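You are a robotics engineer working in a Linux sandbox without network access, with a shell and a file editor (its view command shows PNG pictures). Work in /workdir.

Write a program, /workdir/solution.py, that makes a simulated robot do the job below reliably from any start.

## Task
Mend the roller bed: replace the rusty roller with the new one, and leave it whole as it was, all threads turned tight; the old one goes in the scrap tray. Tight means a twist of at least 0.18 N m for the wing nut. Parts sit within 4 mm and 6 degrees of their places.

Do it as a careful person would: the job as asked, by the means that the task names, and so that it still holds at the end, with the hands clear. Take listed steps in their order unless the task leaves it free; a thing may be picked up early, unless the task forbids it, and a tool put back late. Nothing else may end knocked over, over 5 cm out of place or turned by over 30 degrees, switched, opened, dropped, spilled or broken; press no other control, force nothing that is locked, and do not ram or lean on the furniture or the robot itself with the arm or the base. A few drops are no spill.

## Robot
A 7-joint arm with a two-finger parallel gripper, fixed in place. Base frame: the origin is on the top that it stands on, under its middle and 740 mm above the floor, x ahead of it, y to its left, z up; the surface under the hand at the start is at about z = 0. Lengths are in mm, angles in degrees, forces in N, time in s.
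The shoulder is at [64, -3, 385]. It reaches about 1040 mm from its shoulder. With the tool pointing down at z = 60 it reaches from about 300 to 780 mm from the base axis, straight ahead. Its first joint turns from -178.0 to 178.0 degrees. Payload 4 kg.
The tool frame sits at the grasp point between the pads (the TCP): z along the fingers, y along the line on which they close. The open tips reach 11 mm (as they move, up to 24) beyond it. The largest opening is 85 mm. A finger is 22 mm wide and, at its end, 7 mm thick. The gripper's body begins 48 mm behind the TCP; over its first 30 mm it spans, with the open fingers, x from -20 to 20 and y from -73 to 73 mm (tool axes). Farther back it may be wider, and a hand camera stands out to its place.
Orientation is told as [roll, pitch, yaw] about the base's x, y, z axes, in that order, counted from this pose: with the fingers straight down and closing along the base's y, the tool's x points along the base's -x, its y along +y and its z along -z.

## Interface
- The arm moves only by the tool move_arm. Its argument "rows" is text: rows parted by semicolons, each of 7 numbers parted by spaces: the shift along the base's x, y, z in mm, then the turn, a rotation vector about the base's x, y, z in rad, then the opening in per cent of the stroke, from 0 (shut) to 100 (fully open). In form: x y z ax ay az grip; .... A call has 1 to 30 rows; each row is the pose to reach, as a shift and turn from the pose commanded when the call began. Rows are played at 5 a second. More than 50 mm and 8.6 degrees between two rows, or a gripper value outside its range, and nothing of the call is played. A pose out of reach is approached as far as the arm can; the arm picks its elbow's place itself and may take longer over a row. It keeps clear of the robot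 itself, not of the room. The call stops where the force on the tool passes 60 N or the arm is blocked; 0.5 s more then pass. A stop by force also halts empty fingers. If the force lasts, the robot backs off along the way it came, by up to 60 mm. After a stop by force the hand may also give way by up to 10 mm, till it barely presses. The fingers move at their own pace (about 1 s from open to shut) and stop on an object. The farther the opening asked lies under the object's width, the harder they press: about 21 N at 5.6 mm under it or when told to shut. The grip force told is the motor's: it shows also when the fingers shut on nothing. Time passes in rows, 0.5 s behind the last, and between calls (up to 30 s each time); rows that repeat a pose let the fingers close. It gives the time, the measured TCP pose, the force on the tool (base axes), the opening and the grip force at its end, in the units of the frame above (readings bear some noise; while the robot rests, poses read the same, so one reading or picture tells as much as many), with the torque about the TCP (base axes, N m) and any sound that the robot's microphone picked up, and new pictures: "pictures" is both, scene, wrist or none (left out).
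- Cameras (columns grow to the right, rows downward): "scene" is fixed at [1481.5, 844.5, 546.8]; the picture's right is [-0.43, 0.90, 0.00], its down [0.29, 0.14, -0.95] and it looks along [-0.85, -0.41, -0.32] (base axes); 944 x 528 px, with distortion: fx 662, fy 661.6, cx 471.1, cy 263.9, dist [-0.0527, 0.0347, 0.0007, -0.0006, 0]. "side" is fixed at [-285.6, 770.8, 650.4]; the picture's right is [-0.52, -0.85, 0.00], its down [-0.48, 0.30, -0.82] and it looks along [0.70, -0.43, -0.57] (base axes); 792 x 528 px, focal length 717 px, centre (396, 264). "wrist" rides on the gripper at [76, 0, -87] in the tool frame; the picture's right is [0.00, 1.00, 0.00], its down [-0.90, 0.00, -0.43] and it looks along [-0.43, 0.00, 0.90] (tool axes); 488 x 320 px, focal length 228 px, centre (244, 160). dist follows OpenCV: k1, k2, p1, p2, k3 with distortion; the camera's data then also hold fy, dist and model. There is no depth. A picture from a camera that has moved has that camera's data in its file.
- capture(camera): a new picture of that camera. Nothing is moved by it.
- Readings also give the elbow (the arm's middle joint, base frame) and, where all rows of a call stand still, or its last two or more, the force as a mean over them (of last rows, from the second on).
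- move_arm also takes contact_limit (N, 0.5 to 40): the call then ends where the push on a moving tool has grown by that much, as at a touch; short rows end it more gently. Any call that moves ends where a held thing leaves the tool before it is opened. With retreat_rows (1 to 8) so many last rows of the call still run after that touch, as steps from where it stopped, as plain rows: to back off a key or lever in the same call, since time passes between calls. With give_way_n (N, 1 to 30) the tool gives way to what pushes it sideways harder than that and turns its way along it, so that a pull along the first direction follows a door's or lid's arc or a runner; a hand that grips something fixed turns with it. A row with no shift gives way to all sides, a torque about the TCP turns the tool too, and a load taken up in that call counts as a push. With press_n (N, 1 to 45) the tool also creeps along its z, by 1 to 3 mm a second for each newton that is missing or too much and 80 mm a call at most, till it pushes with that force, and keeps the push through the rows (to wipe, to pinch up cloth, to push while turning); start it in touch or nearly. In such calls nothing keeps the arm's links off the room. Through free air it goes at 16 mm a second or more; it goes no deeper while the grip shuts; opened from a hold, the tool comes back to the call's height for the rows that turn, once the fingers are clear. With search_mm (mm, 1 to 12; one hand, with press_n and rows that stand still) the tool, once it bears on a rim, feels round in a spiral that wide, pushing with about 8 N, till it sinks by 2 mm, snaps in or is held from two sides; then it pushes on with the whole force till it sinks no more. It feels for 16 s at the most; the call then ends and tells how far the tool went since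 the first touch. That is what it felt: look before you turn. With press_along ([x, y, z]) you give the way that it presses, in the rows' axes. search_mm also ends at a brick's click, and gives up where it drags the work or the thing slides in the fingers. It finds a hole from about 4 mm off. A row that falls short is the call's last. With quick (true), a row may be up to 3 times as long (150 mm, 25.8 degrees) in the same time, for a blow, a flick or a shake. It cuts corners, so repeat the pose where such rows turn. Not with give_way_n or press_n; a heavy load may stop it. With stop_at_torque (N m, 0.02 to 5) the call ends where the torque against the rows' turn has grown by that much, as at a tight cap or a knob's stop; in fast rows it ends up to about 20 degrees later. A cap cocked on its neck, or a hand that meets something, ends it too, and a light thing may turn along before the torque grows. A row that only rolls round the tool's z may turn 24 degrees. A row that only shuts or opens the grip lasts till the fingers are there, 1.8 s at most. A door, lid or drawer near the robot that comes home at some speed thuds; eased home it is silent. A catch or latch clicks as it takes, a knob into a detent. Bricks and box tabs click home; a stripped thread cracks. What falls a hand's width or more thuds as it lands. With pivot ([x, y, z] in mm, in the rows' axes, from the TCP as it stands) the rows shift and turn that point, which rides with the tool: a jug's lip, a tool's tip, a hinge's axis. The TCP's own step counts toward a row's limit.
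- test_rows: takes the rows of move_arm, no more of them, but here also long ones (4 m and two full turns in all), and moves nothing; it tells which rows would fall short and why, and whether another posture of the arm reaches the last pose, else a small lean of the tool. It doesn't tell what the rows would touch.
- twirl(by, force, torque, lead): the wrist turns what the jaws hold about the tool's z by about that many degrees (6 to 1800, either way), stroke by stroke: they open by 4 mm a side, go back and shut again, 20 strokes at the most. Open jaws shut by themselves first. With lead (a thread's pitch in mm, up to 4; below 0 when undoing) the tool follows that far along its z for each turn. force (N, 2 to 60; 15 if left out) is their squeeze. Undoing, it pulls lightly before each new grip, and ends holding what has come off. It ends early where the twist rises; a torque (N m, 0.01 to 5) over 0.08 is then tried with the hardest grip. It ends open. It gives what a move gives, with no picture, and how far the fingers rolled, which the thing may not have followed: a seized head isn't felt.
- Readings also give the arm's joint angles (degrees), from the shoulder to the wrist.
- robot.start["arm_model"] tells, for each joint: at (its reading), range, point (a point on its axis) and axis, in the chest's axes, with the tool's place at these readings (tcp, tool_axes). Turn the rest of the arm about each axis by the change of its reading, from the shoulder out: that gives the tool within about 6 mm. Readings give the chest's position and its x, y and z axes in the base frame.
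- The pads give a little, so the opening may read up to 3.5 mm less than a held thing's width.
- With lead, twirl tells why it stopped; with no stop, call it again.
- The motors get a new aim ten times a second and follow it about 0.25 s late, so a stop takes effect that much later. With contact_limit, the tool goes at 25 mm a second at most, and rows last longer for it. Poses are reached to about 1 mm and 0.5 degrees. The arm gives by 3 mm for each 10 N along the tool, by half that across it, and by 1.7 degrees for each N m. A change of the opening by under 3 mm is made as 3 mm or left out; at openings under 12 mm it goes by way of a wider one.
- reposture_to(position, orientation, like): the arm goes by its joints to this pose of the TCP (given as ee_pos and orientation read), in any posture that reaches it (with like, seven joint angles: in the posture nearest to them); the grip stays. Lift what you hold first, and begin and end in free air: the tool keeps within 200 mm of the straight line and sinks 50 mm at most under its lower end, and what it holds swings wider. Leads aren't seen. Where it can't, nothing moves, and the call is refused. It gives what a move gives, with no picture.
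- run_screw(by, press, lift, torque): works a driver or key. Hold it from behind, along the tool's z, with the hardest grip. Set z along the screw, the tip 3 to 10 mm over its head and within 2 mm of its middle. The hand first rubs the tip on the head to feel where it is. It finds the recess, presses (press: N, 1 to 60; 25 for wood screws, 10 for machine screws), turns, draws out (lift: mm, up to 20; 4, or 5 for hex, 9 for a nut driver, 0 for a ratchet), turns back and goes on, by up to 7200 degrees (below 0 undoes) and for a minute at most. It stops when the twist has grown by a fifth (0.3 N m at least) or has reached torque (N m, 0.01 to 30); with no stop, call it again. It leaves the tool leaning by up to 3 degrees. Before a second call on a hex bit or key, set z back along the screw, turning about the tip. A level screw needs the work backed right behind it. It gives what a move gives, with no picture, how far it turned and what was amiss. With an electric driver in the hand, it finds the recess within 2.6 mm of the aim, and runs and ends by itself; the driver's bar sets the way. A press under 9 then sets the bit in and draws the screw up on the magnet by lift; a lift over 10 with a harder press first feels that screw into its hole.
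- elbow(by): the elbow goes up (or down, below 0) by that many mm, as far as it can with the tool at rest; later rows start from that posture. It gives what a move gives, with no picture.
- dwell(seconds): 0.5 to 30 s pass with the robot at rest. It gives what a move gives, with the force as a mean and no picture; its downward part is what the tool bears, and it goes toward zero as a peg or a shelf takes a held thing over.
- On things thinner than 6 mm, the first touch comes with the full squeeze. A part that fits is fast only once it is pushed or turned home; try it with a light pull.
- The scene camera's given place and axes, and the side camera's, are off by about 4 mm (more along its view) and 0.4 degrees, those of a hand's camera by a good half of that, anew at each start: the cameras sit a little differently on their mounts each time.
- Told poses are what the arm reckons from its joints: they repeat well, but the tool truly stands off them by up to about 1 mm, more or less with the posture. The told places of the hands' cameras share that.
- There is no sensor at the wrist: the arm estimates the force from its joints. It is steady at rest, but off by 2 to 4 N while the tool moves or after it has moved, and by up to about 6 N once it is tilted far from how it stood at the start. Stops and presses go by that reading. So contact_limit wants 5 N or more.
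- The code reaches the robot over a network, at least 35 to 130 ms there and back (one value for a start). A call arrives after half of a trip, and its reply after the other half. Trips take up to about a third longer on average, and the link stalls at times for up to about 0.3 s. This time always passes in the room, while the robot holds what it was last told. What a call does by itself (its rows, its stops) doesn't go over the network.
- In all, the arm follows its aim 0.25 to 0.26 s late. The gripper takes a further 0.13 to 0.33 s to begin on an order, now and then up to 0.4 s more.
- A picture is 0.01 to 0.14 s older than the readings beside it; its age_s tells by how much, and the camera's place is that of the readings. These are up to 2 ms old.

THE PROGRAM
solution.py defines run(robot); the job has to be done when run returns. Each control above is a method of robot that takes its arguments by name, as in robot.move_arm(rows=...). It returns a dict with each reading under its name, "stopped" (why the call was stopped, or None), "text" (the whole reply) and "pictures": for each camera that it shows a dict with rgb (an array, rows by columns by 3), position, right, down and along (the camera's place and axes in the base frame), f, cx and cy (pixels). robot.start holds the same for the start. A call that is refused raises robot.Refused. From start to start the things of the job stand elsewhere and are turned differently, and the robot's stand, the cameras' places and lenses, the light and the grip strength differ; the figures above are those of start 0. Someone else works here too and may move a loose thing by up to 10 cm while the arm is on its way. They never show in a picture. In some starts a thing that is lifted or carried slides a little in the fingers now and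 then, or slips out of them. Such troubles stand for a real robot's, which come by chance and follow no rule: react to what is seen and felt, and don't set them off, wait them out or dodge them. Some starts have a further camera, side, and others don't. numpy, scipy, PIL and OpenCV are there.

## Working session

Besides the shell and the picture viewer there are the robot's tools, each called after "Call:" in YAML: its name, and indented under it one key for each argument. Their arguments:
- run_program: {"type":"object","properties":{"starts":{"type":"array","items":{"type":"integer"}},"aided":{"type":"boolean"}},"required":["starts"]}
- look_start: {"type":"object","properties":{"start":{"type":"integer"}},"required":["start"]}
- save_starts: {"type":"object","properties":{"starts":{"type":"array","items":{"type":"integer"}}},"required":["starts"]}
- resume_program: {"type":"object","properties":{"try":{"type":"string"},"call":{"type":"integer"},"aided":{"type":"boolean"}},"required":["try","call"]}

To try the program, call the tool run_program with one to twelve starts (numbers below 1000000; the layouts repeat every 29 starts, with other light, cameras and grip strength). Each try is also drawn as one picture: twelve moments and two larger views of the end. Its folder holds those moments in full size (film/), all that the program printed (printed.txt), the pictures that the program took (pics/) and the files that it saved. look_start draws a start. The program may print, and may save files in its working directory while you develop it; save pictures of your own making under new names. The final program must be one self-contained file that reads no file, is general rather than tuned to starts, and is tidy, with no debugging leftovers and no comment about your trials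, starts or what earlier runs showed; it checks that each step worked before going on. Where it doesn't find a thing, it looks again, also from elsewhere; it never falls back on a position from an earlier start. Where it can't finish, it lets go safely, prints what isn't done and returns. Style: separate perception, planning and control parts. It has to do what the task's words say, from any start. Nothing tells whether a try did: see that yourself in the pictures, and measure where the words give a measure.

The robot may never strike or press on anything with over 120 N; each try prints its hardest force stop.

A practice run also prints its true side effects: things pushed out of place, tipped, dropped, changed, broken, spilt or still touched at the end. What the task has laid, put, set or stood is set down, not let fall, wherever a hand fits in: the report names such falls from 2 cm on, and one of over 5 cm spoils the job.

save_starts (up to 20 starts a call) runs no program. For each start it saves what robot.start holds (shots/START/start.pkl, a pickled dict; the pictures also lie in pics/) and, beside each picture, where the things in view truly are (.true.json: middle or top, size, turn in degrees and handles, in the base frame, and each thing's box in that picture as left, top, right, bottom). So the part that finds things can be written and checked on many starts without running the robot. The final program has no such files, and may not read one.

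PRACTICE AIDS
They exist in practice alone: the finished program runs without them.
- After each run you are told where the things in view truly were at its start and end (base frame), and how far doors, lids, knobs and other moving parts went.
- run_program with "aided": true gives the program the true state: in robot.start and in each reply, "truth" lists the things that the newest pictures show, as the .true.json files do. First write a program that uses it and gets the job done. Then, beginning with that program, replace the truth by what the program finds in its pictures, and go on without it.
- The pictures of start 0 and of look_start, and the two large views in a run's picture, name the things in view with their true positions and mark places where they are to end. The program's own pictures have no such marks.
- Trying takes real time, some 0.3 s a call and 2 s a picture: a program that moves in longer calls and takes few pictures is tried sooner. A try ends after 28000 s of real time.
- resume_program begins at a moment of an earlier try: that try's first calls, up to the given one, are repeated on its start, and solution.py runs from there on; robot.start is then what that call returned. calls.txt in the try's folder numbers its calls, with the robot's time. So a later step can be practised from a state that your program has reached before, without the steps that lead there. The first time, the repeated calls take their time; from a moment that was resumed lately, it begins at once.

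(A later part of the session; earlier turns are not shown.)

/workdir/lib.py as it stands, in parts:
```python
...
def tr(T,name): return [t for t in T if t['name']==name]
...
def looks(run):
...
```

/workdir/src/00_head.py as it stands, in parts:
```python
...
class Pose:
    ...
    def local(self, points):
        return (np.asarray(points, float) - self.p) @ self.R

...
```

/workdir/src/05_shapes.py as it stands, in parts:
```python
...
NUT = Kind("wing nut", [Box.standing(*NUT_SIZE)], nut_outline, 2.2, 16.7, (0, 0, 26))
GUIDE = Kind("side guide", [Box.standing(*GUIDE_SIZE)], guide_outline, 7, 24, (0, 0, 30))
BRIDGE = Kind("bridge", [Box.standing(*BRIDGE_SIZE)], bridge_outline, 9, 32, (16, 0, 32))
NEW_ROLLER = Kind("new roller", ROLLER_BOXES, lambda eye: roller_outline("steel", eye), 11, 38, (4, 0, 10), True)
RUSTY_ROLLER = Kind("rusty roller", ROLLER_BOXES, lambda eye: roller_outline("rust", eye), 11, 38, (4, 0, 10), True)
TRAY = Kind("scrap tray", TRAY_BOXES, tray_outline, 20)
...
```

```bash
cd /workdir; cut -c1-150 runs/016_start0/log.txt | grep -v "rises" | sed -n '14,400p' | grep -v "> let_go\|> lift\|= None\|still_there.*q0.00" | awk '/fit new roller/{p=1} p||/nut/||NR<22'
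```

```text
  > undo  #18
    grip #25 [-0.1  0.6 26. ] w16.7
    grip #30 [-0.1  0.2 26.5] w16.7
    grip #35 [ 0.3  0.1 26.9] w16.7
    grip #40 [ 0.5 -0.1 27.2] w15.7
    grip #45 [ 0.6 -0.2 28.2] w15.7
    grip #50 [ 0.4 -0.2 29.1] w15.7
    grip #55 [ 0.3 -0.1 29.3] w15.7
    grip #60 [ 0.2  0.  29.9] w15.7
    grip #65 [ 0.3 -0.1 30.5] w15.7
    grip #72 [-0.1  0.4 31.1] w15.7
    grip #79 [ 0.   0.3 31.8] w15.7
    grip #86 [ 0.   0.4 32.5] w15.7
    grip #93 [ 0.5  0.1 32.3] w15.7
  > park  #96
    inspect #97 True q0.71 [-0.6 -0.3 26. ][  0.    0.  -26.1] ERR [ 0.1 -0.2 -0.6] yaw -2.8 tilt 1
    inspect #100 True q0.82 [-0.5  0.1 26. ][  0.    0.  -48.1] ERR [ 0.2  0.1 -0.1] yaw -24.4 tilt 0
    #102 t191 [ 85.6 503.4  25.8] F [0.1, -1.2, 0.3] Tz 0.19 w 15.7 stopped in row 2: the force on the tool changed by as much as was asked; the comma
    inspect #103 True q0.95 [-0.4  0.1 26. ][  0.    0.  -48.1] ERR [ 0.4  0.  -0.2] yaw -24.9 tilt 0
  = True
> remove wing nut #105
> fit new roller #261
  > take new roller #261
    still_there #266 True q0.89 [682.7 358.3  27.4][-6.  -0.6 90.3] ERR [-0.3 -1.7  0.4] yaw 0.3 tilt 8
    still_there #269 True q0.86 [682.6 358.2  27.9][-6.  -0.1 90.2] ERR [-0.4 -1.8  0.9] yaw 0.2 tilt 8
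    inspect #271 True q0.89 [-4.2  0.1  9.4][0.2 0.6 0.1] ERR [ 0.5 -1.8  0.9] yaw 0.2 tilt 8
  > insert  #272
    inspect #273 True q0.92 [-4.2  0.4  9. ][0.2 0.3 0.2] ERR [-0.4 -1.9  2. ] yaw 0.4 tilt 8
    inspect #277 True q0.92 [-3.9  0.4  9.4][0.2 0.7 0.2] ERR [ 0.3 -1.3  1.2] yaw 0.1 tilt 2
    inspect #280 True q0.97 [-4.3  0.1  9.6][0.2 0.8 0.2] ERR [ 0.5 -2.3  1.1] yaw 0.2 tilt 2
    = True
  sits_well #283 True q0.94 ERR [ 0.6 -1.7  0.9] yaw 0.2 tilt 2
  = True
> fit side guide #283
  > take side guide #283
    still_there #288 True q1.00 [414.  191.3   0.4][0.  0.  0.3] ERR [-1.  -0.7  0.4] yaw 0.3 tilt 0
    still_there #291 True q1.00 [414.4 191.2   0.5][0.  0.  0.3] ERR [-0.6 -0.8  0.5] yaw 0.3 tilt 0
    inspect #293 True q1.00 [ 0.7  0.6 30.1][ 0.2  0.3 -0. ] ERR [-0.5 -0.6  0.7] yaw 0.5 tilt 0
  > insert  #294
    inspect #295 True q1.00 [ 0.6  0.5 30.1][ 0.2  0.1 -0. ] ERR [-1.  -0.3  0.3] yaw 0.5 tilt 0
    inspect #298 True q0.92 [ 0.7  0.8 30. ][ 0.2  0.3 -0. ] ERR [-0.1 -1.3  1.2] yaw 0.5 tilt 0
    #300 t509 [448.8 285.3  84.7] F [0.2, -1.3, -0.3] Tz 0.05 w 23.9 stopped in row 3: the force on the tool changed by as much as was asked; the comm
    inspect #301 True q0.88 [ 1.2  0.7 30.2][0.2 0.1 0.1] ERR [ 0.2 -0.6  0.5] yaw 0.1 tilt 0
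    = True
  sits_well #304 True q0.95 ERR [-0.  -0.6  0.9] yaw 0.2 tilt 0
  = True
> fit side guide #304
  > take side guide #304
    still_there #309 True q1.00 [253.2 375.3   0.4][ 0.  0. 98.] ERR [ 0.2 -0.7  0.4] yaw 0.0 tilt 0
    still_there #312 True q1.00 [253.7 375.5   0.5][ 0.  0. 98.] ERR [ 0.7 -0.5  0.5] yaw -0.0 tilt 0
    inspect #314 True q1.00 [ 0.4  0.4 29.9][0.3 0.1 0.1] ERR [ 0.7 -0.5  0.6] yaw -0.0 tilt 0
  > insert  #315
    inspect #316 True q1.00 [ 0.5 -0.  29.7][0.3 0.1 0. ] ERR [-0.1 -0.7  1. ] yaw 0.0 tilt 0
    inspect #319 True q0.97 [ 0.3  0.7 29.8][0.3 0.2 0.1] ERR [-0.8 -1.   0.6] yaw -0.0 tilt 0
    inspect #322 True q0.81 [ 0.4  0.6 29.7][0.3 0.3 0.1] ERR [-0.6 -0.8  0.6] yaw 0.1 tilt 0
    = True
  sits_well #325 True q0.92 ERR [-0.7 -1.6  0.9] yaw 0.2 tilt 0
  = True
> fit bridge #325
  > take bridge #325
    still_there #329 True q0.91 [709.9 207.9   0.6][0.  0.  7.7] ERR [-0.1 -1.1  0.6] yaw 0.7 tilt 0
    still_there #332 True q0.97 [709.8 207.8   0.6][0.  0.  7.6] ERR [-0.2 -1.2  0.6] yaw 0.6 tilt 0
    inspect #334 True q1.00 [-15.9   0.5  31.8][-0.2  0.3  0.1] ERR [-0.1 -1.1  0.8] yaw -0.2 tilt 0
  > insert  #335
    inspect #336 True q1.00 [-16.    0.8  32.3][-0.2  0.1  0.2] ERR [ 0.1 -0.9 -0.1] yaw -0.2 tilt 0
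    inspect #339 True q1.00 [-15.7   0.4  33.7][-0.2 -0.5  0.2] ERR [ 0.2 -0.4 -1.4] yaw -0.2 tilt 0
    #341 t569 [449.8 396.1 131.2] F [0.8, -0.7, -2.5] Tz 0.05 w 31.7 stopped in row 2: the force on the tool changed by as much as was asked; the comm
    inspect #342 True q0.97 [-17.3   0.3  31.7][-0.2  3.7  0.1] ERR [ 0.8 -0.4 -0.3] yaw -0.2 tilt 5
    inspect #344 True q0.94 [-17.1   0.3  32. ][-0.2  3.7  0.2] ERR [ 0.8 -0.3 -1.1] yaw -0.1 tilt 5
    inspect #347 True q0.88 [-17.    0.5  32.1][-0.2  3.9  0.2] ERR [ 0.  -0.3 -0.5] yaw -0.1 tilt 0
    = True
  sits_well #350 True q0.88 ERR [ 0.6 -1.6  0.9] yaw 0.2 tilt 0
  = True
> fasten wing nut #350
  > take wing nut #350
    still_there #354 True q0.73 [ 85.2 502.1   0. ][ 0.  0. -2.] ERR [ 0.2 -0.9  0. ] yaw -27.0 tilt 0
    still_there #357 True q0.73 [ 85.5 501.9   0.1][ 0.   0.  -2.7] ERR [ 0.5 -1.1  0.1] yaw -27.7 tilt 0
    inspect #359 True q0.96 [-0.   0.3 25.9][ 0.3  0.  23.7] ERR [ 0.3 -0.2  0.1] yaw -0.3 tilt 0
  > put_on  #360
    > insert  #360
      inspect #361 True q0.95 [ 1.2  0.1 25.9][ 0.3  0.  22.8] ERR [ 1.5 -0.2  1.9] yaw -0.2 tilt 0
      inspect #364 True q0.85 [ 0.9  0.5 25.9][ 0.3 -0.  44.8] ERR [-0.9  1.6  2. ] yaw 22.6 tilt 0
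      #366 t605 [450.3 283.1 153.3] F [0.5, -1.2, -2.0] Tz -0.09 w 15.7 stopped in row 1: the force on the tool changed by as much as was asked; the c
      inspect #367 True q0.68 [ 0.1  0.4 25.9][ 0.3 -0.  44.9] ERR [0.2 1.4 1.3] yaw 21.7 tilt 9
      inspect #369 True q0.77 [ 0.1  0.2 25.9][ 0.3 -0.  44.9] ERR [-0.4  1.4  1.6] yaw 21.7 tilt 9
      #371 t610 [450.1 284.7 146.2] F [1.2, -0.7, -0.4] Tz 0.04 w 15.7 stopped in row 1: the force on the tool changed by as much as was asked; the co
      inspect #372 True q0.74 [ 1.  -0.3 25.9][ 0.3 -0.  44.9] ERR [-0.4  0.7  1.3] yaw 22.8 tilt 0
      = True
    = True
  > tighten  #375
    grip #379 [ 0.1  0.1 32. ] w15.7
    grip #384 [ 0.2  0.  32.1] w15.7
    grip #389 [ 0.   0.6 30.8] w15.7
    grip #394 [ 0.3  0.  30.4] w15.7
    grip #399 [ 0.1  0.3 30. ] w15.7
    grip #404 [ 0.3  0.3 29.4] w15.7
    grip #409 [ 0.3  0.1 28.8] w15.7
    grip #414 [ 0.2  0.3 27.8] w15.7
    grip #419 [ 0.1  0.4 27.3] w15.7
    grip #424 [ 0.3  0.4 26.8] w15.7
    grip #429 [ 0.1  0.5 26.2] w15.7
    grip #434 [ 0.7  0.2 25.7] w15.7
    #435 t735 [450.2 284.3 138.4] F [0.3, -1.0, -1.5] Tz 0.05 w 15.7 stopped in row 9: the torque grew by the amount asked; the commanded pose is now 
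  = True
> fasten wing nut #440
  > take wing nut #440
    still_there #444 True q1.00 [165.3 503.    0.1][ 0.   0.  -2.6] ERR [ 0.3 -1.   0.1] yaw 0.4 tilt 0
    still_there #447 True q1.00 [165.6 503.    0.2][ 0.   0.  -2.5] ERR [ 0.6 -1.   0.2] yaw 0.5 tilt 0
    inspect #449 True q0.91 [ 0.1  0.5 25.7][-0.1  0.1  0.3] ERR [ 0.4 -0.8  0.2] yaw 0.5 tilt 0
  > put_on  #450
    > insert  #450
      inspect #451 True q0.89 [ 0.1  0.8 25.7][-0.1  0.1  0.3] ERR [ 0.5 -1.2 -0.5] yaw 0.5 tilt 0
      inspect #454 True q0.78 [ 0.1  0.5 25.7][-0.1  0.1  1.4] ERR [0.  0.6 0.4] yaw 0.9 tilt 0
      inspect #457 True q0.95 [ 0.2  0.4 25.7][-0.1  0.1  0.6] ERR [-0.1  0.5  0.7] yaw 0.0 tilt 0
      = True
    = True
  > tighten  #461
    grip #465 [ 0.6  0.6 33. ] w16.7
    grip #470 [ 0.9  0.4 32.3] w16.7
    grip #475 [-0.   0.8 31.3] w16.7
    grip #480 [ 0.6  0.6 31. ] w16.7
    grip #485 [-0.   1.  30.4] w15.7
    grip #490 [ 0.4  1.  29.4] w15.7
    grip #495 [ 0.2  1.  28.7] w15.7
    grip #500 [ 0.3  0.8 27.9] w15.7
    grip #505 [ 0.2  1.  27.6] w15.7
    grip #510 [ 0.3  0.8 27.1] w15.7
    grip #515 [ 0.4  0.7 26.6] w15.7
    grip #520 [ 0.2  0.7 26. ] w15.7
    #521 t896 [449.9 474.8 138.7] F [0.8, -1.7, -1.3] Tz 0.13 w 16.0 stopped in row 9: the torque grew by the amount asked; the commanded pose is now 
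  = True
```

View /workdir/runs/016_start0/film.png

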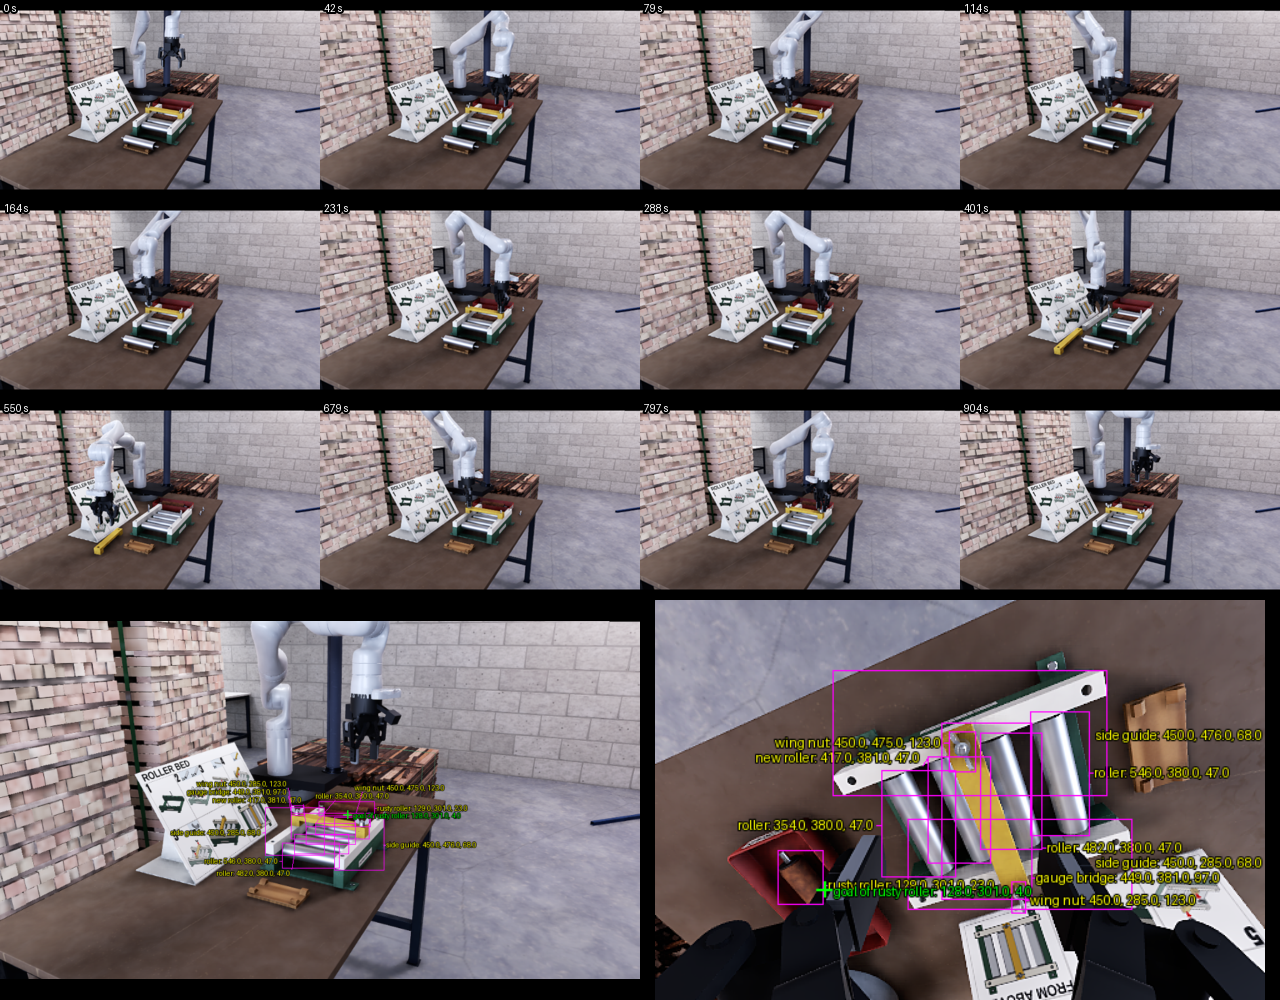

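Call:
run_program:
  starts: [1,2,3,4,5,6,7,8]
  aided: true

```text
start 1: the program ran to its end; ended at 880 s after 555 calls; force stops 0; side effects: none; picture: runs/017_start1/film.png
truly, at the start (base frame, mm): roller middle [271.0, 371.0, 47.0], turned 45.0 degrees; roller middle [317.0, 416.0, 47.0], turned 45.0 degrees; new roller middle [161.0, 288.0, 27.0], turned 45.0 degrees; roller middle [407.0, 506.0, 47.0], turned 45.0 degrees; side guide middle [407.0, 371.0, 68.0], turned 45.0 degrees; side guide middle [272.0, 506.0, 68.0], turned 45.0 degrees; gauge bridge middle [339.0, 438.0, 97.0], turned 45.0 degrees; wing nut middle [407.0, 371.0, 123.0], turned 45.0 degrees; wing nut middle [272.0, 506.0, 123.0], turned 45.0 degrees; rusty roller middle [362.0, 461.0, 47.0], turned 45.0 degrees; bed scrap top [469.0, 721.0, 4.0], turned 20.0 degrees
truly, at the end (base frame, mm): roller middle [271.0, 371.0, 47.0], turned 45.0 degrees; roller middle [317.0, 416.0, 47.0], turned 45.0 degrees; new roller middle [362.0, 462.0, 47.0], turned 45.0 degrees; roller middle [407.0, 506.0, 47.0], turned 45.0 degrees; side guide middle [407.0, 372.0, 68.0], turned 45.0 degrees; side guide middle [273.0, 506.0, 68.0], turned 45.0 degrees; gauge bridge middle [340.0, 439.0, 97.0], turned 45.0 degrees; wing nut middle [566.0, 497.0, 11.0], turned 45.0 degrees; wing nut middle [520.0, 538.0, 11.0], turned 84.0 degrees; rusty roller middle [463.0, 719.0, 23.0], turned 21.0 degrees; bed scrap top [469.0, 721.0, 4.0], turned 20.0 degrees; scrap tray middle [469.0, 721.0, 20.0], turned 20.0 degrees
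Stopped: too many tries with the wing nut. Not done: turn a wing nut on and tight; turn a wing nut on and tight.
 calls 556 t 880.4

start 2: the program ran to its end; ended at 801 s after 500 calls; force stops 0; side effects: none; picture: runs/017_start2/film.png
truly, at the start (base frame, mm): roller middle [655.0, -188.0, 47.0], turned 135.0 degrees; roller middle [610.0, -143.0, 47.0], turned 135.0 degrees; new roller middle [737.0, -298.0, 27.0], turned 135.0 degrees; roller middle [519.0, -52.0, 47.0], turned 135.0 degrees; side guide middle [654.0, -53.0, 68.0], turned 135.0 degrees; side guide middle [520.0, -187.0, 68.0], turned 135.0 degrees; gauge bridge middle [587.0, -120.0, 97.0], turned 135.0 degrees; wing nut middle [654.0, -53.0, 123.0], turned 135.0 degrees; wing nut middle [520.0, -187.0, 123.0], turned 135.0 degrees; rusty roller middle [564.0, -97.0, 47.0], turned 135.0 degrees; bed scrap top [323.0, 165.0, 4.0], turned 134.0 degrees; leaflet middle [327.0, -231.0, 133.0], turned 142.0 degrees
truly, at the end (base frame, mm): roller middle [655.0, -188.0, 47.0], turned 135.0 degrees; roller middle [610.0, -143.0, 47.0], turned 135.0 degrees; new roller middle [566.0, -97.0, 47.0], turned 135.0 degrees; roller middle [519.0, -52.0, 47.0], turned 135.0 degrees; side guide middle [655.0, -53.0, 68.0], turned 135.0 degrees; side guide middle [520.0, -188.0, 68.0], turned 135.0 degrees; gauge bridge middle [587.0, -120.0, 97.0], turned 135.0 degrees; wing nut middle [657.0, -56.0, 132.0], turned -96.0 degrees; wing nut middle [359.0, -68.0, 11.0], turned 113.0 degrees; rusty roller middle [322.0, 165.0, 23.0], turned 134.0 degrees; bed scrap top [323.0, 165.0, 4.0], turned 134.0 degrees; leaflet middle [327.0, -231.0, 133.0], turned 142.0 degrees
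Stopped: the wing nut could not be set down. Not done: turn a wing nut on and tight; turn a wing nut on and tight.
locate wing nut #359; DROP wing nut sli #471 z161; locate wing nut #473 calls 501 t 800.7

start 3: the program ran to its end; ended at 790 s after 503 calls; force stops 0; side effects: none; picture: runs/017_start3/film.png
truly, at the start (base frame, mm): roller middle [342.0, 300.0, 47.0], turned 45.0 degrees; roller middle [387.0, 345.0, 47.0], turned 45.0 degrees; new roller middle [232.0, 217.0, 27.0], turned 45.0 degrees; roller middle [478.0, 436.0, 47.0], turned 45.0 degrees; side guide middle [477.0, 301.0, 68.0], turned 45.0 degrees; side guide middle [343.0, 435.0, 68.0], turned 45.0 degrees; gauge bridge middle [410.0, 368.0, 97.0], turned 45.0 degrees; wing nut middle [477.0, 301.0, 123.0], turned 45.0 degrees; wing nut middle [343.0, 435.0, 123.0], turned 45.0 degrees; rusty roller middle [433.0, 390.0, 47.0], turned 45.0 degrees; bed scrap top [597.0, 575.0, 4.0], turned 33.0 degrees
truly, at the end (base frame, mm): roller middle [342.0, 300.0, 47.0], turned 45.0 degrees; roller middle [387.0, 345.0, 47.0], turned 45.0 degrees; new roller middle [433.0, 391.0, 47.0], turned 45.0 degrees; roller middle [478.0, 436.0, 47.0], turned 45.0 degrees; side guide middle [478.0, 301.0, 68.0], turned 45.0 degrees; side guide middle [343.0, 436.0, 68.0], turned 45.0 degrees; gauge bridge middle [411.0, 368.0, 97.0], turned 45.0 degrees; wing nut middle [453.0, 587.0, 11.0], turned 45.0 degrees; wing nut middle [373.0, 587.0, 11.0], turned 46.0 degrees; rusty roller middle [596.0, 575.0, 23.0], turned 33.0 degrees; bed scrap top [597.0, 575.0, 4.0], turned 33.0 degrees; leaflet middle [252.0, 656.0, 133.0], turned 44.0 degrees; scrap tray middle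 [597.0, 575.0, 20.0], turned 33.0 degrees
Stopped: too many tries with the wing nut. Not done: turn a wing nut on and tight; turn a wing nut on and tight.
 calls 504 t 789.6

start 4: the program ran to its end; ended at 478 s after 294 calls; force stops 0; side effects: none; picture: runs/017_start4/film.png
truly, at the start (base frame, mm): roller middle [546.0, 380.0, 47.0], turned 180.0 degrees; roller middle [482.0, 380.0, 47.0], turned 180.0 degrees; new roller middle [683.0, 360.0, 27.0], turned 180.0 degrees; roller middle [354.0, 380.0, 47.0], turned 180.0 degrees; side guide middle [450.0, 475.0, 68.0], turned -180.0 degrees; side guide middle [450.0, 285.0, 68.0], turned -180.0 degrees; gauge bridge middle [450.0, 380.0, 97.0], turned -180.0 degrees; wing nut middle [450.0, 475.0, 123.0], turned -180.0 degrees; wing nut middle [450.0, 285.0, 123.0], turned -180.0 degrees; rusty roller middle [418.0, 380.0, 47.0], turned 180.0 degrees; bed scrap top [130.0, 292.0, 4.0], turned 151.0 degrees; scrap tray middle [130.0, 292.0, 20.0], turned 151.0 degrees
truly, at the end (base frame, mm): roller middle [546.0, 380.0, 47.0], turned 180.0 degrees; roller middle [482.0, 380.0, 47.0], turned 180.0 degrees; new roller middle [683.0, 360.0, 27.0], turned 180.0 degrees; roller middle [353.0, 380.0, 47.0], turned -180.0 degrees; side guide middle [261.0, 544.0, 14.0], turned 180.0 degrees; side guide middle [447.0, 200.0, 14.0], turned -180.0 degrees; gauge bridge middle [263.0, 224.0, 15.0], turned 180.0 degrees; wing nut middle [236.0, 471.0, 11.0], turned 180.0 degrees; wing nut middle [660.0, 208.0, 11.0], turned 180.0 degrees; rusty roller middle [47.0, 409.0, 23.0], turned 179.0 degrees; bed scrap top [73.0, 380.0, 4.0], turned 174.0 degrees; scrap tray middle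 [73.0, 380.0, 20.0], turned 174.0 degrees
Stopped: the rusty roller could not be laid in the tray. Not done: lay the rusty roller in the scrap tray; fit the new roller; put back a side guide; put back a side guide; put back the bridge; turn a wing nut on and tight; turn a wing nut on and tight.
 calls 295 t 477.9

start 5: the program ran to its end; ended at 580 s after 349 calls; force stops 0; side effects: none; picture: runs/017_start5/film.png
truly, at the start (base frame, mm): roller middle [271.0, 371.0, 47.0], turned 45.0 degrees; roller middle [317.0, 416.0, 47.0], turned 45.0 degrees; new roller middle [161.0, 288.0, 27.0], turned 45.0 degrees; roller middle [407.0, 506.0, 47.0], turned 45.0 degrees; side guide middle [407.0, 371.0, 68.0], turned 45.0 degrees; side guide middle [272.0, 506.0, 68.0], turned 45.0 degrees; gauge bridge middle [339.0, 438.0, 97.0], turned 45.0 degrees; wing nut middle [407.0, 371.0, 123.0], turned 45.0 degrees; wing nut middle [272.0, 506.0, 123.0], turned 45.0 degrees; rusty roller middle [362.0, 461.0, 47.0], turned 45.0 degrees; bed scrap top [498.0, 649.0, 4.0], turned 44.0 degrees
truly, at the end (base frame, mm): roller middle [271.0, 371.0, 47.0], turned 45.0 degrees; roller middle [317.0, 416.0, 47.0], turned 45.0 degrees; new roller middle [362.0, 462.0, 47.0], turned 45.0 degrees; roller middle [407.0, 506.0, 47.0], turned 45.0 degrees; side guide middle [407.0, 372.0, 68.0], turned 45.0 degrees; side guide middle [273.0, 507.0, 68.0], turned 45.0 degrees; gauge bridge middle [-64.0, 356.0, 15.0], turned 30.0 degrees; wing nut middle [287.0, 194.0, 11.0], turned 45.0 degrees; wing nut middle [71.0, 402.0, 11.0], turned 45.0 degrees; rusty roller middle [502.0, 650.0, 23.0], turned 44.0 degrees; bed scrap top [498.0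, 649.0, 4.0], turned 44.0 degrees; leaflet middle [142.0, 677.0, 133.0], turned 52.0 degrees
Stopped: the hand did not get through (None). Not done: put back the bridge; turn a wing nut on and tight; turn a wing nut on and tight.
DROP bridge slipp #342 z61; locate bridge #344 calls 350 t 580.2

start 6: the program ran to its end; ended at 789 s after 492 calls; force stops 0; side effects: none; picture: runs/017_start6/film.png
truly, at the start (base frame, mm): roller middle [236.0, 335.0, 47.0], turned 45.0 degrees; roller middle [281.0, 380.0, 47.0], turned 45.0 degrees; new roller middle [126.0, 253.0, 27.0], turned 45.0 degrees; roller middle [372.0, 471.0, 47.0], turned 45.0 degrees; side guide middle [371.0, 336.0, 68.0], turned 45.0 degrees; side guide middle [237.0, 470.0, 68.0], turned 45.0 degrees; gauge bridge middle [304.0, 403.0, 97.0], turned 45.0 degrees; wing nut middle [371.0, 336.0, 123.0], turned 45.0 degrees; wing nut middle [237.0, 470.0, 123.0], turned 45.0 degrees; rusty roller middle [327.0, 426.0, 47.0], turned 45.0 degrees; bed scrap top [436.0, 699.0, 4.0], turned 33.0 degrees
truly, at the end (base frame, mm): roller middle [236.0, 335.0, 47.0], turned 45.0 degrees; roller middle [281.0, 380.0, 47.0], turned 45.0 degrees; new roller middle [327.0, 425.0, 47.0], turned 45.0 degrees; roller middle [372.0, 471.0, 47.0], turned 45.0 degrees; side guide middle [372.0, 337.0, 68.0], turned 45.0 degrees; side guide middle [238.0, 471.0, 68.0], turned 45.0 degrees; gauge bridge middle [304.0, 403.0, 97.0], turned 45.0 degrees; wing nut middle [539.0, 455.0, 11.0], turned 45.0 degrees; wing nut middle [28.0, 390.0, 11.0], turned 64.0 degrees; rusty roller middle [435.0, 698.0, 23.0], turned 34.0 degrees; bed scrap top [436.0, 699.0, 4.0], turned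 33.0 degrees; scrap tray middle [436.0, 699.0, 20.0], turned 33.0 degrees
Stopped: too many tries with the wing nut. Not done: turn a wing nut on and tight; turn a wing nut on and tight.
 calls 493 t 789.1

start 7: the program ran to its end; ended at 849 s after 486 calls; force stops 0; side effects: none; picture: runs/017_start7/film.png
truly, at the start (base frame, mm): roller middle [655.0, -117.0, 47.0], turned 135.0 degrees; roller middle [610.0, -72.0, 47.0], turned 135.0 degrees; new roller middle [737.0, -228.0, 27.0], turned 135.0 degrees; roller middle [519.0, 19.0, 47.0], turned 135.0 degrees; side guide middle [654.0, 18.0, 68.0], turned 135.0 degrees; side guide middle [520.0, -116.0, 68.0], turned 135.0 degrees; gauge bridge middle [587.0, -49.0, 97.0], turned 135.0 degrees; wing nut middle [654.0, 18.0, 123.0], turned 135.0 degrees; wing nut middle [520.0, -116.0, 123.0], turned 135.0 degrees; rusty roller middle [564.0, -27.0, 47.0], turned 135.0 degrees; bed scrap top [317.0, 143.0, 4.0], turned 144.0 degrees; scrap tray middle [317.0, 143.0, 20.0], turned 144.0 degrees
truly, at the end (base frame, mm): roller middle [655.0, -117.0, 47.0], turned 135.0 degrees; roller middle [610.0, -72.0, 47.0], turned 135.0 degrees; new roller middle [564.0, -26.0, 47.0], turned 135.0 degrees; roller middle [519.0, 19.0, 47.0], turned 135.0 degrees; side guide middle [655.0, 18.0, 68.0], turned 135.0 degrees; side guide middle [521.0, -116.0, 68.0], turned 135.0 degrees; gauge bridge middle [588.0, -50.0, 97.0], turned 135.0 degrees; wing nut middle [654.0, 18.0, 123.0], turned -128.0 degrees; wing nut middle [553.0, -331.0, 8.0], turned -29.0 degrees; rusty roller middle [315.0, 145.0, 23.0], turned 144.0 degrees; bed scrap top [317.0, 143.0, 4.0], turned 144.0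 degrees; leaflet middle [293.0, -245.0, 133.0], turned 138.0 degrees; scrap tray middle [317.0, 143.0, 20.0], turned 144.0 degrees
Stopped: the wing nut is nowhere to be seen. Not done: turn a wing nut on and tight.
DROP wing nut sli #455 z162; locate wing nut #457 calls 487 t 849.2

start 8: the program ran to its end; ended at 788 s after 499 calls; force stops 0; side effects: none; picture: runs/017_start8/film.png
truly, at the start (base frame, mm): roller middle [165.0, 264.0, 47.0], turned 45.0 degrees; roller middle [211.0, 310.0, 47.0], turned 45.0 degrees; new roller middle [75.0, 460.0, 19.0], turned -48.0 degrees; roller middle [301.0, 400.0, 47.0], turned 45.0 degrees; side guide middle [300.0, 265.0, 68.0], turned 45.0 degrees; side guide middle [166.0, 400.0, 68.0], turned 45.0 degrees; gauge bridge middle [233.0, 332.0, 97.0], turned 45.0 degrees; wing nut middle [300.0, 265.0, 123.0], turned 45.0 degrees; wing nut middle [166.0, 400.0, 123.0], turned 45.0 degrees; rusty roller middle [256.0, 355.0, 47.0], turned 45.0 degrees; bed scrap top [399.0, 701.0, 4.0], turned 11.0 degrees; leaflet middle [-12.0, 605.0, 133.0], turned 41.0 degrees
truly, at the end (base frame, mm): roller middle [165.0, 264.0, 47.0], turned 45.0 degrees; roller middle [211.0, 310.0, 47.0], turned 45.0 degrees; new roller middle [255.0, 356.0, 47.0], turned 45.0 degrees; roller middle [301.0, 400.0, 47.0], turned 45.0 degrees; side guide middle [301.0, 266.0, 68.0], turned 45.0 degrees; side guide middle [166.0, 401.0, 68.0], turned 45.0 degrees; gauge bridge middle [233.0, 333.0, 97.0], turned 45.0 degrees; wing nut middle [493.0, 488.0, 11.0], turned 45.0 degrees; wing nut middle [-59.0, 384.0, 11.0], turned 45.0 degrees; rusty roller middle [391.0, 700.0, 23.0], turned 11.0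 degrees; bed scrap top [399.0, 701.0, 4.0], turned 11.0 degrees; scrap tray middle [399.0, 701.0, 20.0], turned 11.0 degrees
Stopped: too many tries with the wing nut. Not done: turn a wing nut on and tight; turn a wing nut on and tight.
locate wing nut #466 calls 500 t 787.9
```

```bash
cd /workdir; for s in 1 3; do echo == $s; cut -c1-130 runs/017_start$s/log.txt | awk '/fasten/{p=1} p' | grep -v "> let_go\|> lift\|= None" | head -32; done
```

```text
== 1
> fasten wing nut #409
  > take wing nut #409
    still_there #413 True q1.00 [568.4 499.1   0.1][ 0.   0.  43.6] ERR [1.4 1.1 0.1] yaw -1.4 tilt 0
    still_there #416 True q0.98 [569.  499.4   0.2][ 0.   0.  44.7] ERR [2.  1.4 0.2] yaw -0.3 tilt 0
    inspect #418 True q1.00 [ 0.7 -0.1 25.8][0.1 0.1 0.8] ERR [2.6 1.9 0.2] yaw -0.5 tilt 0
  > put_on  #419
    > insert  #419
      inspect #420 True q0.92 [ 0.8 -0.4 25.8][0.1 0.1 0.5] ERR [2.3 2.1 0.5] yaw -0.8 tilt 0
      inspect #423 False q0.33 [ 0.8 -0.4 25.8][0.1 0.1 0.5] ERR [-2.6  1.4  0.9] yaw -0.3 tilt 0
      = False
    = False
  > park  #424
    inspect #425 False q0.35 [ 0.8 -0.4 25.8][0.1 0.1 0.5] ERR [-2.6  1.3  0.9] yaw -0.4 tilt 0
    inspect #428 True q0.88 [ 1.1 -0.5 25.8][0.1 0.1 0.8] ERR [2.8 2.4 0.4] yaw 0.1 tilt 0
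    inspect #431 True q1.00 [ 0.9 -0.5 25.8][0.1 0.1 0.7] ERR [2.6 2.3 0.3] yaw -0.5 tilt 0
  = False
> fasten wing nut #433
  > take wing nut #433
    still_there #437 True q1.00 [567.9 498.5   0.1][ 0.   0.  43.7] ERR [1.9 1.5 0.1] yaw -1.3 tilt 0
    still_there #440 True q1.00 [568.3 499.1   0.2][ 0.   0.  44.6] ERR [2.3 2.1 0.2] yaw -0.4 tilt 0
    inspect #442 True q0.96 [ 0.3 -0.4 25.9][0.  0.  0.8] ERR [ 1.1  1.2 -0.7] yaw -0.4 tilt 0
  > put_on  #443
    > insert  #443
      inspect #444 True q0.80 [ 0.2 -0.3 25.9][-0.   0.  26.2] ERR [ 1.8  1.  -0.6] yaw 25.0 tilt 0
      inspect #447 False q0.38 [ 0.2 -0.3 25.9][-0.   0.  26.2] ERR [-0.2  1.  -0.9] yaw 24.8 tilt 0
      = False
    = False
  > park  #448
    inspect #449 False q0.44 [ 0.2 -0.3 25.9][-0.   0.  26.2] ERR [-0.1  1.  -0.8] yaw 24.8 tilt 0
    inspect #452 True q0.87 [-0.  -0.7 25.9][-0.  -0.   1.3] ERR [ 1.9  0.1 -0.8] yaw 0.7 tilt 0
    inspect #455 True q1.00 [ 0.5 -0.6 25.9][-0.   0.   0.6] ERR [ 1.7  1.4 -1.1] yaw -0.3 tilt 0
  = False
== 3
> fasten wing nut #357
  > take wing nut #357
    still_there #361 True q1.00 [453.3 588.7   0.1][ 0.  0. 44.] ERR [0.3 1.7 0.1] yaw 0.0 tilt 0
    still_there #364 True q1.00 [453.9 588.6   0.1][ 0.   0.  44.1] ERR [0.9 1.6 0.1] yaw 0.1 tilt 0
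    inspect #366 True q1.00 [ 0.6  0.1 25.7][-0.1  0.   0.6] ERR [0.8 0.8 0.1] yaw 0.5 tilt 0
  > put_on  #367
    > insert  #367
      inspect #368 True q0.94 [ 0.7  0.1 25.7][-0.1  0.   0.6] ERR [1.2 1.3 0.2] yaw 0.5 tilt 0
      inspect #371 False q0.32 [ 0.7  0.1 25.7][-0.1  0.   0.6] ERR [-0.9  2.1 -0.5] yaw 0.3 tilt 0
      = False
    = False
  > park  #372
    inspect #373 False q0.44 [ 0.7  0.1 25.7][-0.1  0.   0.6] ERR [-0.9  2.1  0.4] yaw 0.3 tilt 0
    inspect #376 True q0.94 [ 0.7 -0.3 25.7][-0.1  0.   0.6] ERR [ 0.7  1.4 -0.1] yaw 0.2 tilt 0
    #378 t626 [453.5 588.2  26. ] F [-2.1, 0.0, 2.2] Tz 0.1 w 16.8 stopped in row 2: the force on the tool changed by as much as w
    inspect #379 True q0.96 [ 1.  -0.  25.7][-0.1  0.   0.5] ERR [1.2 2.  0.3] yaw 0.1 tilt 0
  = False
> fasten wing nut #381
  > take wing nut #381
    still_there #384 True q1.00 [453.6 588.3   0.1][ 0.   0.  45.2] ERR [0.6 1.3 0.1] yaw 0.2 tilt 0
    still_there #387 True q1.00 [454.  589.    0.1][ 0.   0.  44.7] ERR [1.  2.  0.1] yaw -0.3 tilt 0
    inspect #389 True q0.98 [ 0.5 -0.  25.6][-0.1  0.   0.3] ERR [1.1 1.8 0.1] yaw 0.4 tilt 0
  > put_on  #390
    > insert  #390
      inspect #391 True q0.96 [ 0.8 -0.  25.6][-0.1  0.   0.5] ERR [ 1.   2.  -0.1] yaw 0.6 tilt 0
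      inspect #394 False q0.46 [ 0.8 -0.  25.6][-0.1  0.   0.5] ERR [-2.1  2.6  0. ] yaw 1.1 tilt 0
      = False
    = False
  > park  #395
    inspect #396 False q0.54 [ 0.8 -0.  25.6][-0.1  0.   0.5] ERR [-2.1  2.6  0.1] yaw 1.1 tilt 0
    inspect #399 True q0.96 [-0.1 -0.1 25.6][-0.1  0.   0.4] ERR [ 1.1  0.9 -0.3] yaw 0.8 tilt 0
    inspect #402 True q0.94 [ 0.4 -0.1 25.6][-0.1  0.   0.1] ERR [ 0.9  1.3 -0.1] yaw 0.5 tilt 0
```

```bash
cd /workdir; for s in 4; do echo == $s; cut -c1-150 runs/017_start$s/log.txt | awk '/scrap rusty/{p=1} p' | grep -v "> let_go\|> lift\|= None" | head -32; done; echo == 5;  cut -c1-150 runs/017_start5/log.txt | tail -22; tail -4 runs/017_start5/calls.txt | cut -c1-400; echo == 2;  cut -c1-130 runs/017_start2/log.txt | tail -42
```

```text
== 4
> scrap rusty roller #244
  > take rusty roller #244
    still_there #247 True q0.00 [418.4 379.5  47.2][ 0.   0.  89.7] ERR [ 0.4 -0.5  0.2] yaw -0.3 tilt 0
    still_there #249 True q0.00 [418.4 379.5  47.2][ 0.   0.  89.7] ERR [ 0.4 -0.5  0.2] yaw -0.3 tilt 0
    inspect #251 True q0.83 [-4.1  0.2  9.2][ 0.   0.1 -0.1] ERR [ 0.5 -0.5  0.8] yaw -0.3 tilt 0
  inspect #253 True q0.92 [-4.   0.1  9.4][-0.  -0.4 -0. ] ERR [ 0.5 -0.5  0.5] yaw -0.2 tilt 0
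  inspect #257 False q0.33 [-4.   0.1  9.4][-0.  -0.4 -0. ] ERR [ 0.1 -1.2 -0.3] yaw 0.3 tilt 7
  #258 t438 [141.7 299.4  57.6] F [2.1, 2.6, -2.6] Tz -0.17 w 37.4 stopped in row 2: the force on the tool changed by as much as was asked; the comman
  #259 t439 [141.4 299.5  57.4] F [0.6, 0.5, -2.3] Tz -0.16 w 37.4 stopped in row 1: the force on the tool changed by as much as was asked; the comman
  inspect #261 False q0.21 [-4.   0.1  9.4][-0.  -0.4 -0. ] ERR [-0.2 -1.6 -0.8] yaw -1.8 tilt 21
  inspect #265 False q0.21 [-4.   0.1  9.4][-0.  -0.4 -0. ] ERR [-0.1 -1.1 -0.8] yaw -2.0 tilt 21
  #266 t446 [141.8 298.7  59. ] F [0.6, 2.4, -3.4] Tz 0.01 w 37.4 stopped in row 2: the force on the tool changed by as much as was asked; the command
  #267 t447 [141.8 298.9  58.8] F [0.6, 2.6, -3.8] Tz 0.0 w 37.4 stopped in row 1: the force on the tool changed by as much as was asked; the commande
  inspect #269 False q0.15 [-4.   0.1  9.4][-0.  -0.4 -0. ] ERR [-0.7 -1.9 -0.5] yaw -2.9 tilt 22
  inspect #271 False q0.15 [-4.   0.1  9.4][-0.  -0.4 -0. ] ERR [-0.7 -1.9 -0.5] yaw -2.9 tilt 22
  #272 t452 [142.  298.4  59.8] F [1.0, 1.3, -1.5] Tz -0.08 w 37.4 stopped in row 2: the force on the tool changed by as much as was asked; the comman
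  #273 t453 [142.2 298.6  59. ] F [0.5, 1.0, -2.7] Tz 0.01 w 37.4 stopped in row 1: the force on the tool changed by as much as was asked; the command
  inspect #275 False q0.15 [-4.   0.1  9.4][-0.  -0.4 -0. ] ERR [-0.8 -1.5 -1.3] yaw -2.8 tilt 22
  inspect #277 False q0.15 [-4.   0.1  9.4][-0.  -0.4 -0. ] ERR [-0.8 -1.4 -1.3] yaw -2.8 tilt 22
  #278 t458 [142.5 298.2  59.5] F [2.4, 0.7, -2.4] Tz -0.01 w 37.4 stopped in row 2: the force on the tool changed by as much as was asked; the comman
  #279 t459 [142.4 298.7  59.4] F [1.3, 2.8, -1.9] Tz -0.01 w 37.4 stopped in row 1: the force on the tool changed by as much as was asked; the comman
  ! Trouble('the rusty roller could not be laid in the tray')
> park  #280
  inspect #281 False q0.23 [-4.   0.1  9.4][-0.  -0.4 -0. ] ERR [-0.8 -1.3 -0.8] yaw -2.3 tilt 21
  inspect #284 False q0.27 [-4.   0.1  9.4][-0.  -0.4 -0. ] ERR [-0.  -1.  -1.3] yaw -2.7 tilt 21
  #286 t467 [ 30.9 418.9  62.4] F [2.5, -0.3, -2.1] Tz -0.03 w 37.4 stopped in row 1: the force on the tool changed by as much as was asked; the comma
  #287 t468 [ 30.8 418.7  62.4] F [1.6, -0.6, -2.4] Tz -0.07 w 37.4 stopped in row 1: the force on the tool changed by as much as was asked; the comma
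  #288 t469 [ 30.8 418.9  62.4] F [1.6, 0.1, -1.7] Tz -0.06 w 37.4 stopped in row 1: the force on the tool changed by as much as was asked; the comman
  inspect #289 False q0.41 [-4.   0.1  9.4][-0.  -0.4 -0. ] ERR [-0.2 -1.9 -0.9] yaw -2.5 tilt 21
  ! Trouble('there is no free place for the rusty roller')
#291 t472 [ 30.5 419.9  62.8] F [1.9, -0.3, -1.3] Tz -0.04 w 37.4 stopped in row 1: the force on the tool changed by as much as was asked; the command
== 5
    inspect #319 True q1.00 [-0.7 -0.2 30.3][-0.1  0.5 -0. ] ERR [-0.4 -0.7  0.5] yaw -0.1 tilt 0
    > lift  #319
  > insert  #320
    inspect #321 True q0.97 [-0.  -0.3 30.4][-0.1  0.6 -0.1] ERR [-0.2 -0.8  0.7] yaw -0.1 tilt 0
    inspect #325 True q0.95 [-1.1 -0.4 30.8][-0.1  0.4 -0.1] ERR [-0.8 -1.  -0.7] yaw 0.0 tilt 1
    inspect #328 True q0.88 [-0.8 -0.4 31.2][-0.1  0.5 -0.1] ERR [-1.  -1.1 -0.5] yaw -0.5 tilt 0
    = True
  > let_go  #328
  sits_well #331 True q0.88 ERR [-1.1 -1.1 -0.1] yaw -0.2 tilt 0
  = True
> fit bridge #331
  > take bridge #331
    still_there #336 True q1.00 [-64.2 354.6   0.1][  0.   0. 120.] ERR [-0.2 -1.4  0.1] yaw -0.0 tilt 0
    still_there #339 True q1.00 [-64.3 354.5   0. ][  0.   0. 120.] ERR [-0.3 -1.5  0. ] yaw -0.0 tilt 0
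    inspect #341 True q0.97 [-16.   -0.5  32.2][-0.   0.2  0. ] ERR [-0.7 -0.5  0. ] yaw -0.2 tilt 0
    > lift  #341
      #342 t568 [-72.4 369.   61. ] F [0.1, -1.9, -0.5] Tz -0.1 w 0.0 stopped in row 2: the held thing left the tool; the commanded pose is now the me
      ! Dropped('the bridge slipped out of the fingers')
    ! Dropped('the bridge slipped out of the fingers')
  ! Dropped('the bridge slipped out of the fingers')
> locate bridge #344
  ! Trouble('the hand did not get through (None)')
346 575.4 s move_arm
347 576.6 s move_arm
348 578.9 s move_arm
349 580.2 s move_arm
== 2
  > park  #450
    inspect #451 False q0.55 [ 0.2 -0.8 25.8][-0.1 -0.1 -0.2] ERR [-0.4  1.9  0.6] yaw -0.3 tilt 0
    inspect #454 True q0.91 [ 0.3 -0.5 25.8][-0.1 -0.1 -0.1] ERR [ 1.7 -0.9 -0. ] yaw 0.1 tilt 0
    #456 t741 [487.8 155.6  26. ] F [0.0, 0.9, 2.6] Tz -0.11 w 16.7 stopped in row 2: the force on the tool changed by as much as 
    inspect #457 True q0.89 [ 0.  -0.4 25.8][-0.1 -0.1  0. ] ERR [ 1.9 -1.1  0.2] yaw 0.2 tilt 0
    > let_go  #457
  = False
> fasten wing nut #459
  > take wing nut #459
    still_there #462 True q1.00 [487.4 156.    0.1][  0.    0.  -44.4] ERR [ 1.4 -1.   0.1] yaw 0.6 tilt 0
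    still_there #465 True q1.00 [487.8 155.7   0.1][  0.    0.  -44.6] ERR [ 1.8 -1.3  0.1] yaw 0.4 tilt 0
    inspect #467 True q0.89 [ 0.4 -0.2 26. ][-0.1 -0.  -0.3] ERR [ 1.9 -1.1  0.1] yaw 0.4 tilt 0
    > lift  #467
  > put_on  #468
    > insert  #468
      inspect #469 True q0.92 [ 0.7 -0.5 26. ][-0.1 -0.  -0.6] ERR [ 2.6 -1.4  0. ] yaw 0.1 tilt 0
      #471 t758 [569.4  83.7 160.9] F [0.0, 1.0, 1.9] Tz -0.04 w 0.0 stopped in row 9: the held thing left the tool; the commanded
      ! Dropped('the wing nut slipped out of the fingers')
    ! Dropped('the wing nut slipped out of the fingers')
  ! Dropped('the wing nut slipped out of the fingers')
> locate wing nut #473
  = [556.  100.4  -0.2][  0.    0.  -32.7] ERR [ 2.   0.4 -0.2] yaw -0.7 tilt 0
> fasten wing nut #479
  > take wing nut #479
    still_there #483 True q1.00 [556.1  99.9  -0.1][  0.    0.  -32.2] ERR [ 2.1 -0.1 -0.1] yaw -0.2 tilt 0
    still_there #486 True q1.00 [556.6  99.5  -0. ][  0.    0.  -32.2] ERR [ 2.6 -0.5 -0. ] yaw -0.2 tilt 0
    inspect #488 True q0.77 [-3.9 -0.1 25.7][ 0.1 10.   0.7] ERR [ 1.5 -1.1 -0. ] yaw 0.5 tilt 0
    > lift  #488
  > put_on  #489
    > insert  #489
      inspect #490 True q0.75 [-4.3 -0.2 25.6][ 0.  10.   0.5] ERR [ 1.6 -0.9 -0. ] yaw 0.4 tilt 0
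      inspect #493 False q0.37 [-4.3 -0.2 25.6][ 0.  10.   0.5] ERR [-0.2  0.8 -0.1] yaw 0.7 tilt 0
      = False
    = False
  > park  #494
    inspect #495 False q0.33 [-4.3 -0.2 25.6][ 0.  10.   0.5] ERR [-0.2  1.  -0.3] yaw 0.7 tilt 0
    ! Trouble('the wing nut could not be set down')
  ! Trouble('the wing nut could not be set down')
> park  #495
  inspect #496 False q0.45 [-4.3 -0.2 25.6][ 0.  10.   0.5] ERR [-0.2  1.  -0.3] yaw 0.7 tilt 0
  ! Trouble('the wing nut could not be set down')
#497 t795 [655.6 -53.3 151.5] F [-0.5, 0.5, 0.4] Tz -0.09 w 16.7 stopped in row 1: the force on the tool changed by as much as was
```

```bash
cd /workdir
cat > t13.py <<'E'
from lib import *
import sys
K={k.name:k for k in (NUT,GUIDE,BRIDGE,NEW_ROLLER,RUSTY_ROLLER)}
def true_of(l,kind,near):
    T=tr(l['truth'],{'bridge':'gauge bridge'}.get(kind.name,kind.name))
    return min(T,key=lambda t:np.linalg.norm(t['centre']-near)) if T else None
if __name__=='__main__':
  for d in sorted(glob.glob('runs/%s*'%sys.argv[1])):
    L=list(looks(os.path.basename(d)).values()); prev=None
    for l in L:
        if not l['held']: prev=None; continue
        k=K[l['held']]; t=true_of(l,k,l['T'].p)
        if t is None: continue
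        c=l['T'].local(t['centre'])
        if prev and prev[0]==l['held'] and l['n']-prev[3]<12 and (np.linalg.norm(c-prev[1])>2.2 or (abs(t['tilt']-prev[2])>2 and not k.round)):
            print(os.path.basename(d),l['n'],k.name,'z',l['T'].p[2].round(),(c-prev[1]).round(1),prev[2],t['tilt'])
        prev=(l['held'],c,t['tilt'],l['n'])
E
python3 t13.py 017; grep -h -B3 -A1 "held thing left" runs/017_start7/log.txt | cut -c1-150; sed -n 2,12p runs/017_start7/log.txt | cut -c1-120
```

```text
017_start2 187 wing nut z 70.0 [ 0.1 -0.   5.9] 0 1
017_start2 326 side guide z 164.0 [0.5 0.3 2.3] 0 0
017_start7 216 bridge z 30.0 [ 0.5  0.5 -2.4] 0 0
017_start8 317 side guide z 163.0 [-0.5  0.7  2.3] 0 0
017_start8 337 bridge z 165.0 [-0.5  0.1  2.4] 0 1
  > put_on  #452
    > insert  #452
      inspect #453 True q0.88 [-0.8  0.4 26. ][ 0.3  0.3 -0.9] ERR [ 0.3 -0.5  0.3] yaw -0.2 tilt 0
      #455 t780 [ 586.7 -226.9  162. ] F [0.1, -1.1, -1.2] Tz -0.09 w 0.0 stopped in row 7: the held thing left the tool; the commanded pose is now th
      ! Dropped('the wing nut slipped out of the fingers')
  = [587.1 -49.2   0.6][  0.    0.  135.1] mount [-1.3 -0.3  4.4  0.3  0.1  0.2]
    wing nut [654.1  18.  112.6][  0.    0.  135.1] -> [511.1 226.8   0. ][  0.    0.  135.1]
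    wing nut [ 520.  -116.5  112.6][  0.    0.  135.1] -> [ 439.1 -101.2    0. ][ 0.   0.  45.1]
    side guide [654.1  18.   54.6][  0.    0.  135.1] -> [ 455.1 -189.2    0. ][  0.    0.  135.1]
    side guide [ 520.  -116.5   54.6][  0.    0.  135.1] -> [423.1  58.8   0. ][ 0.   0.  45.1]
    bridge [587.1 -49.2  82.6][   0.     0.  -134.9] -> [ 607.1 -373.2    0. ][   0.     0.  -164.9]
    rusty roller [564.4 -26.6  47.6][   0.     0.  -134.9] -> None
    leaflet [ 357.8 -175.2    0.1][  0.    0.  137.7] -> None
    scrap tray [317.1 142.    0.4][ 0.   0.  54.4] -> None
    new roller [ 738.5 -228.1   26.9][ 0.   0.  45.3] -> None
    roller rest [ 738.5 -228.1    0. ][ 0.   0.  45.3] -> None
```

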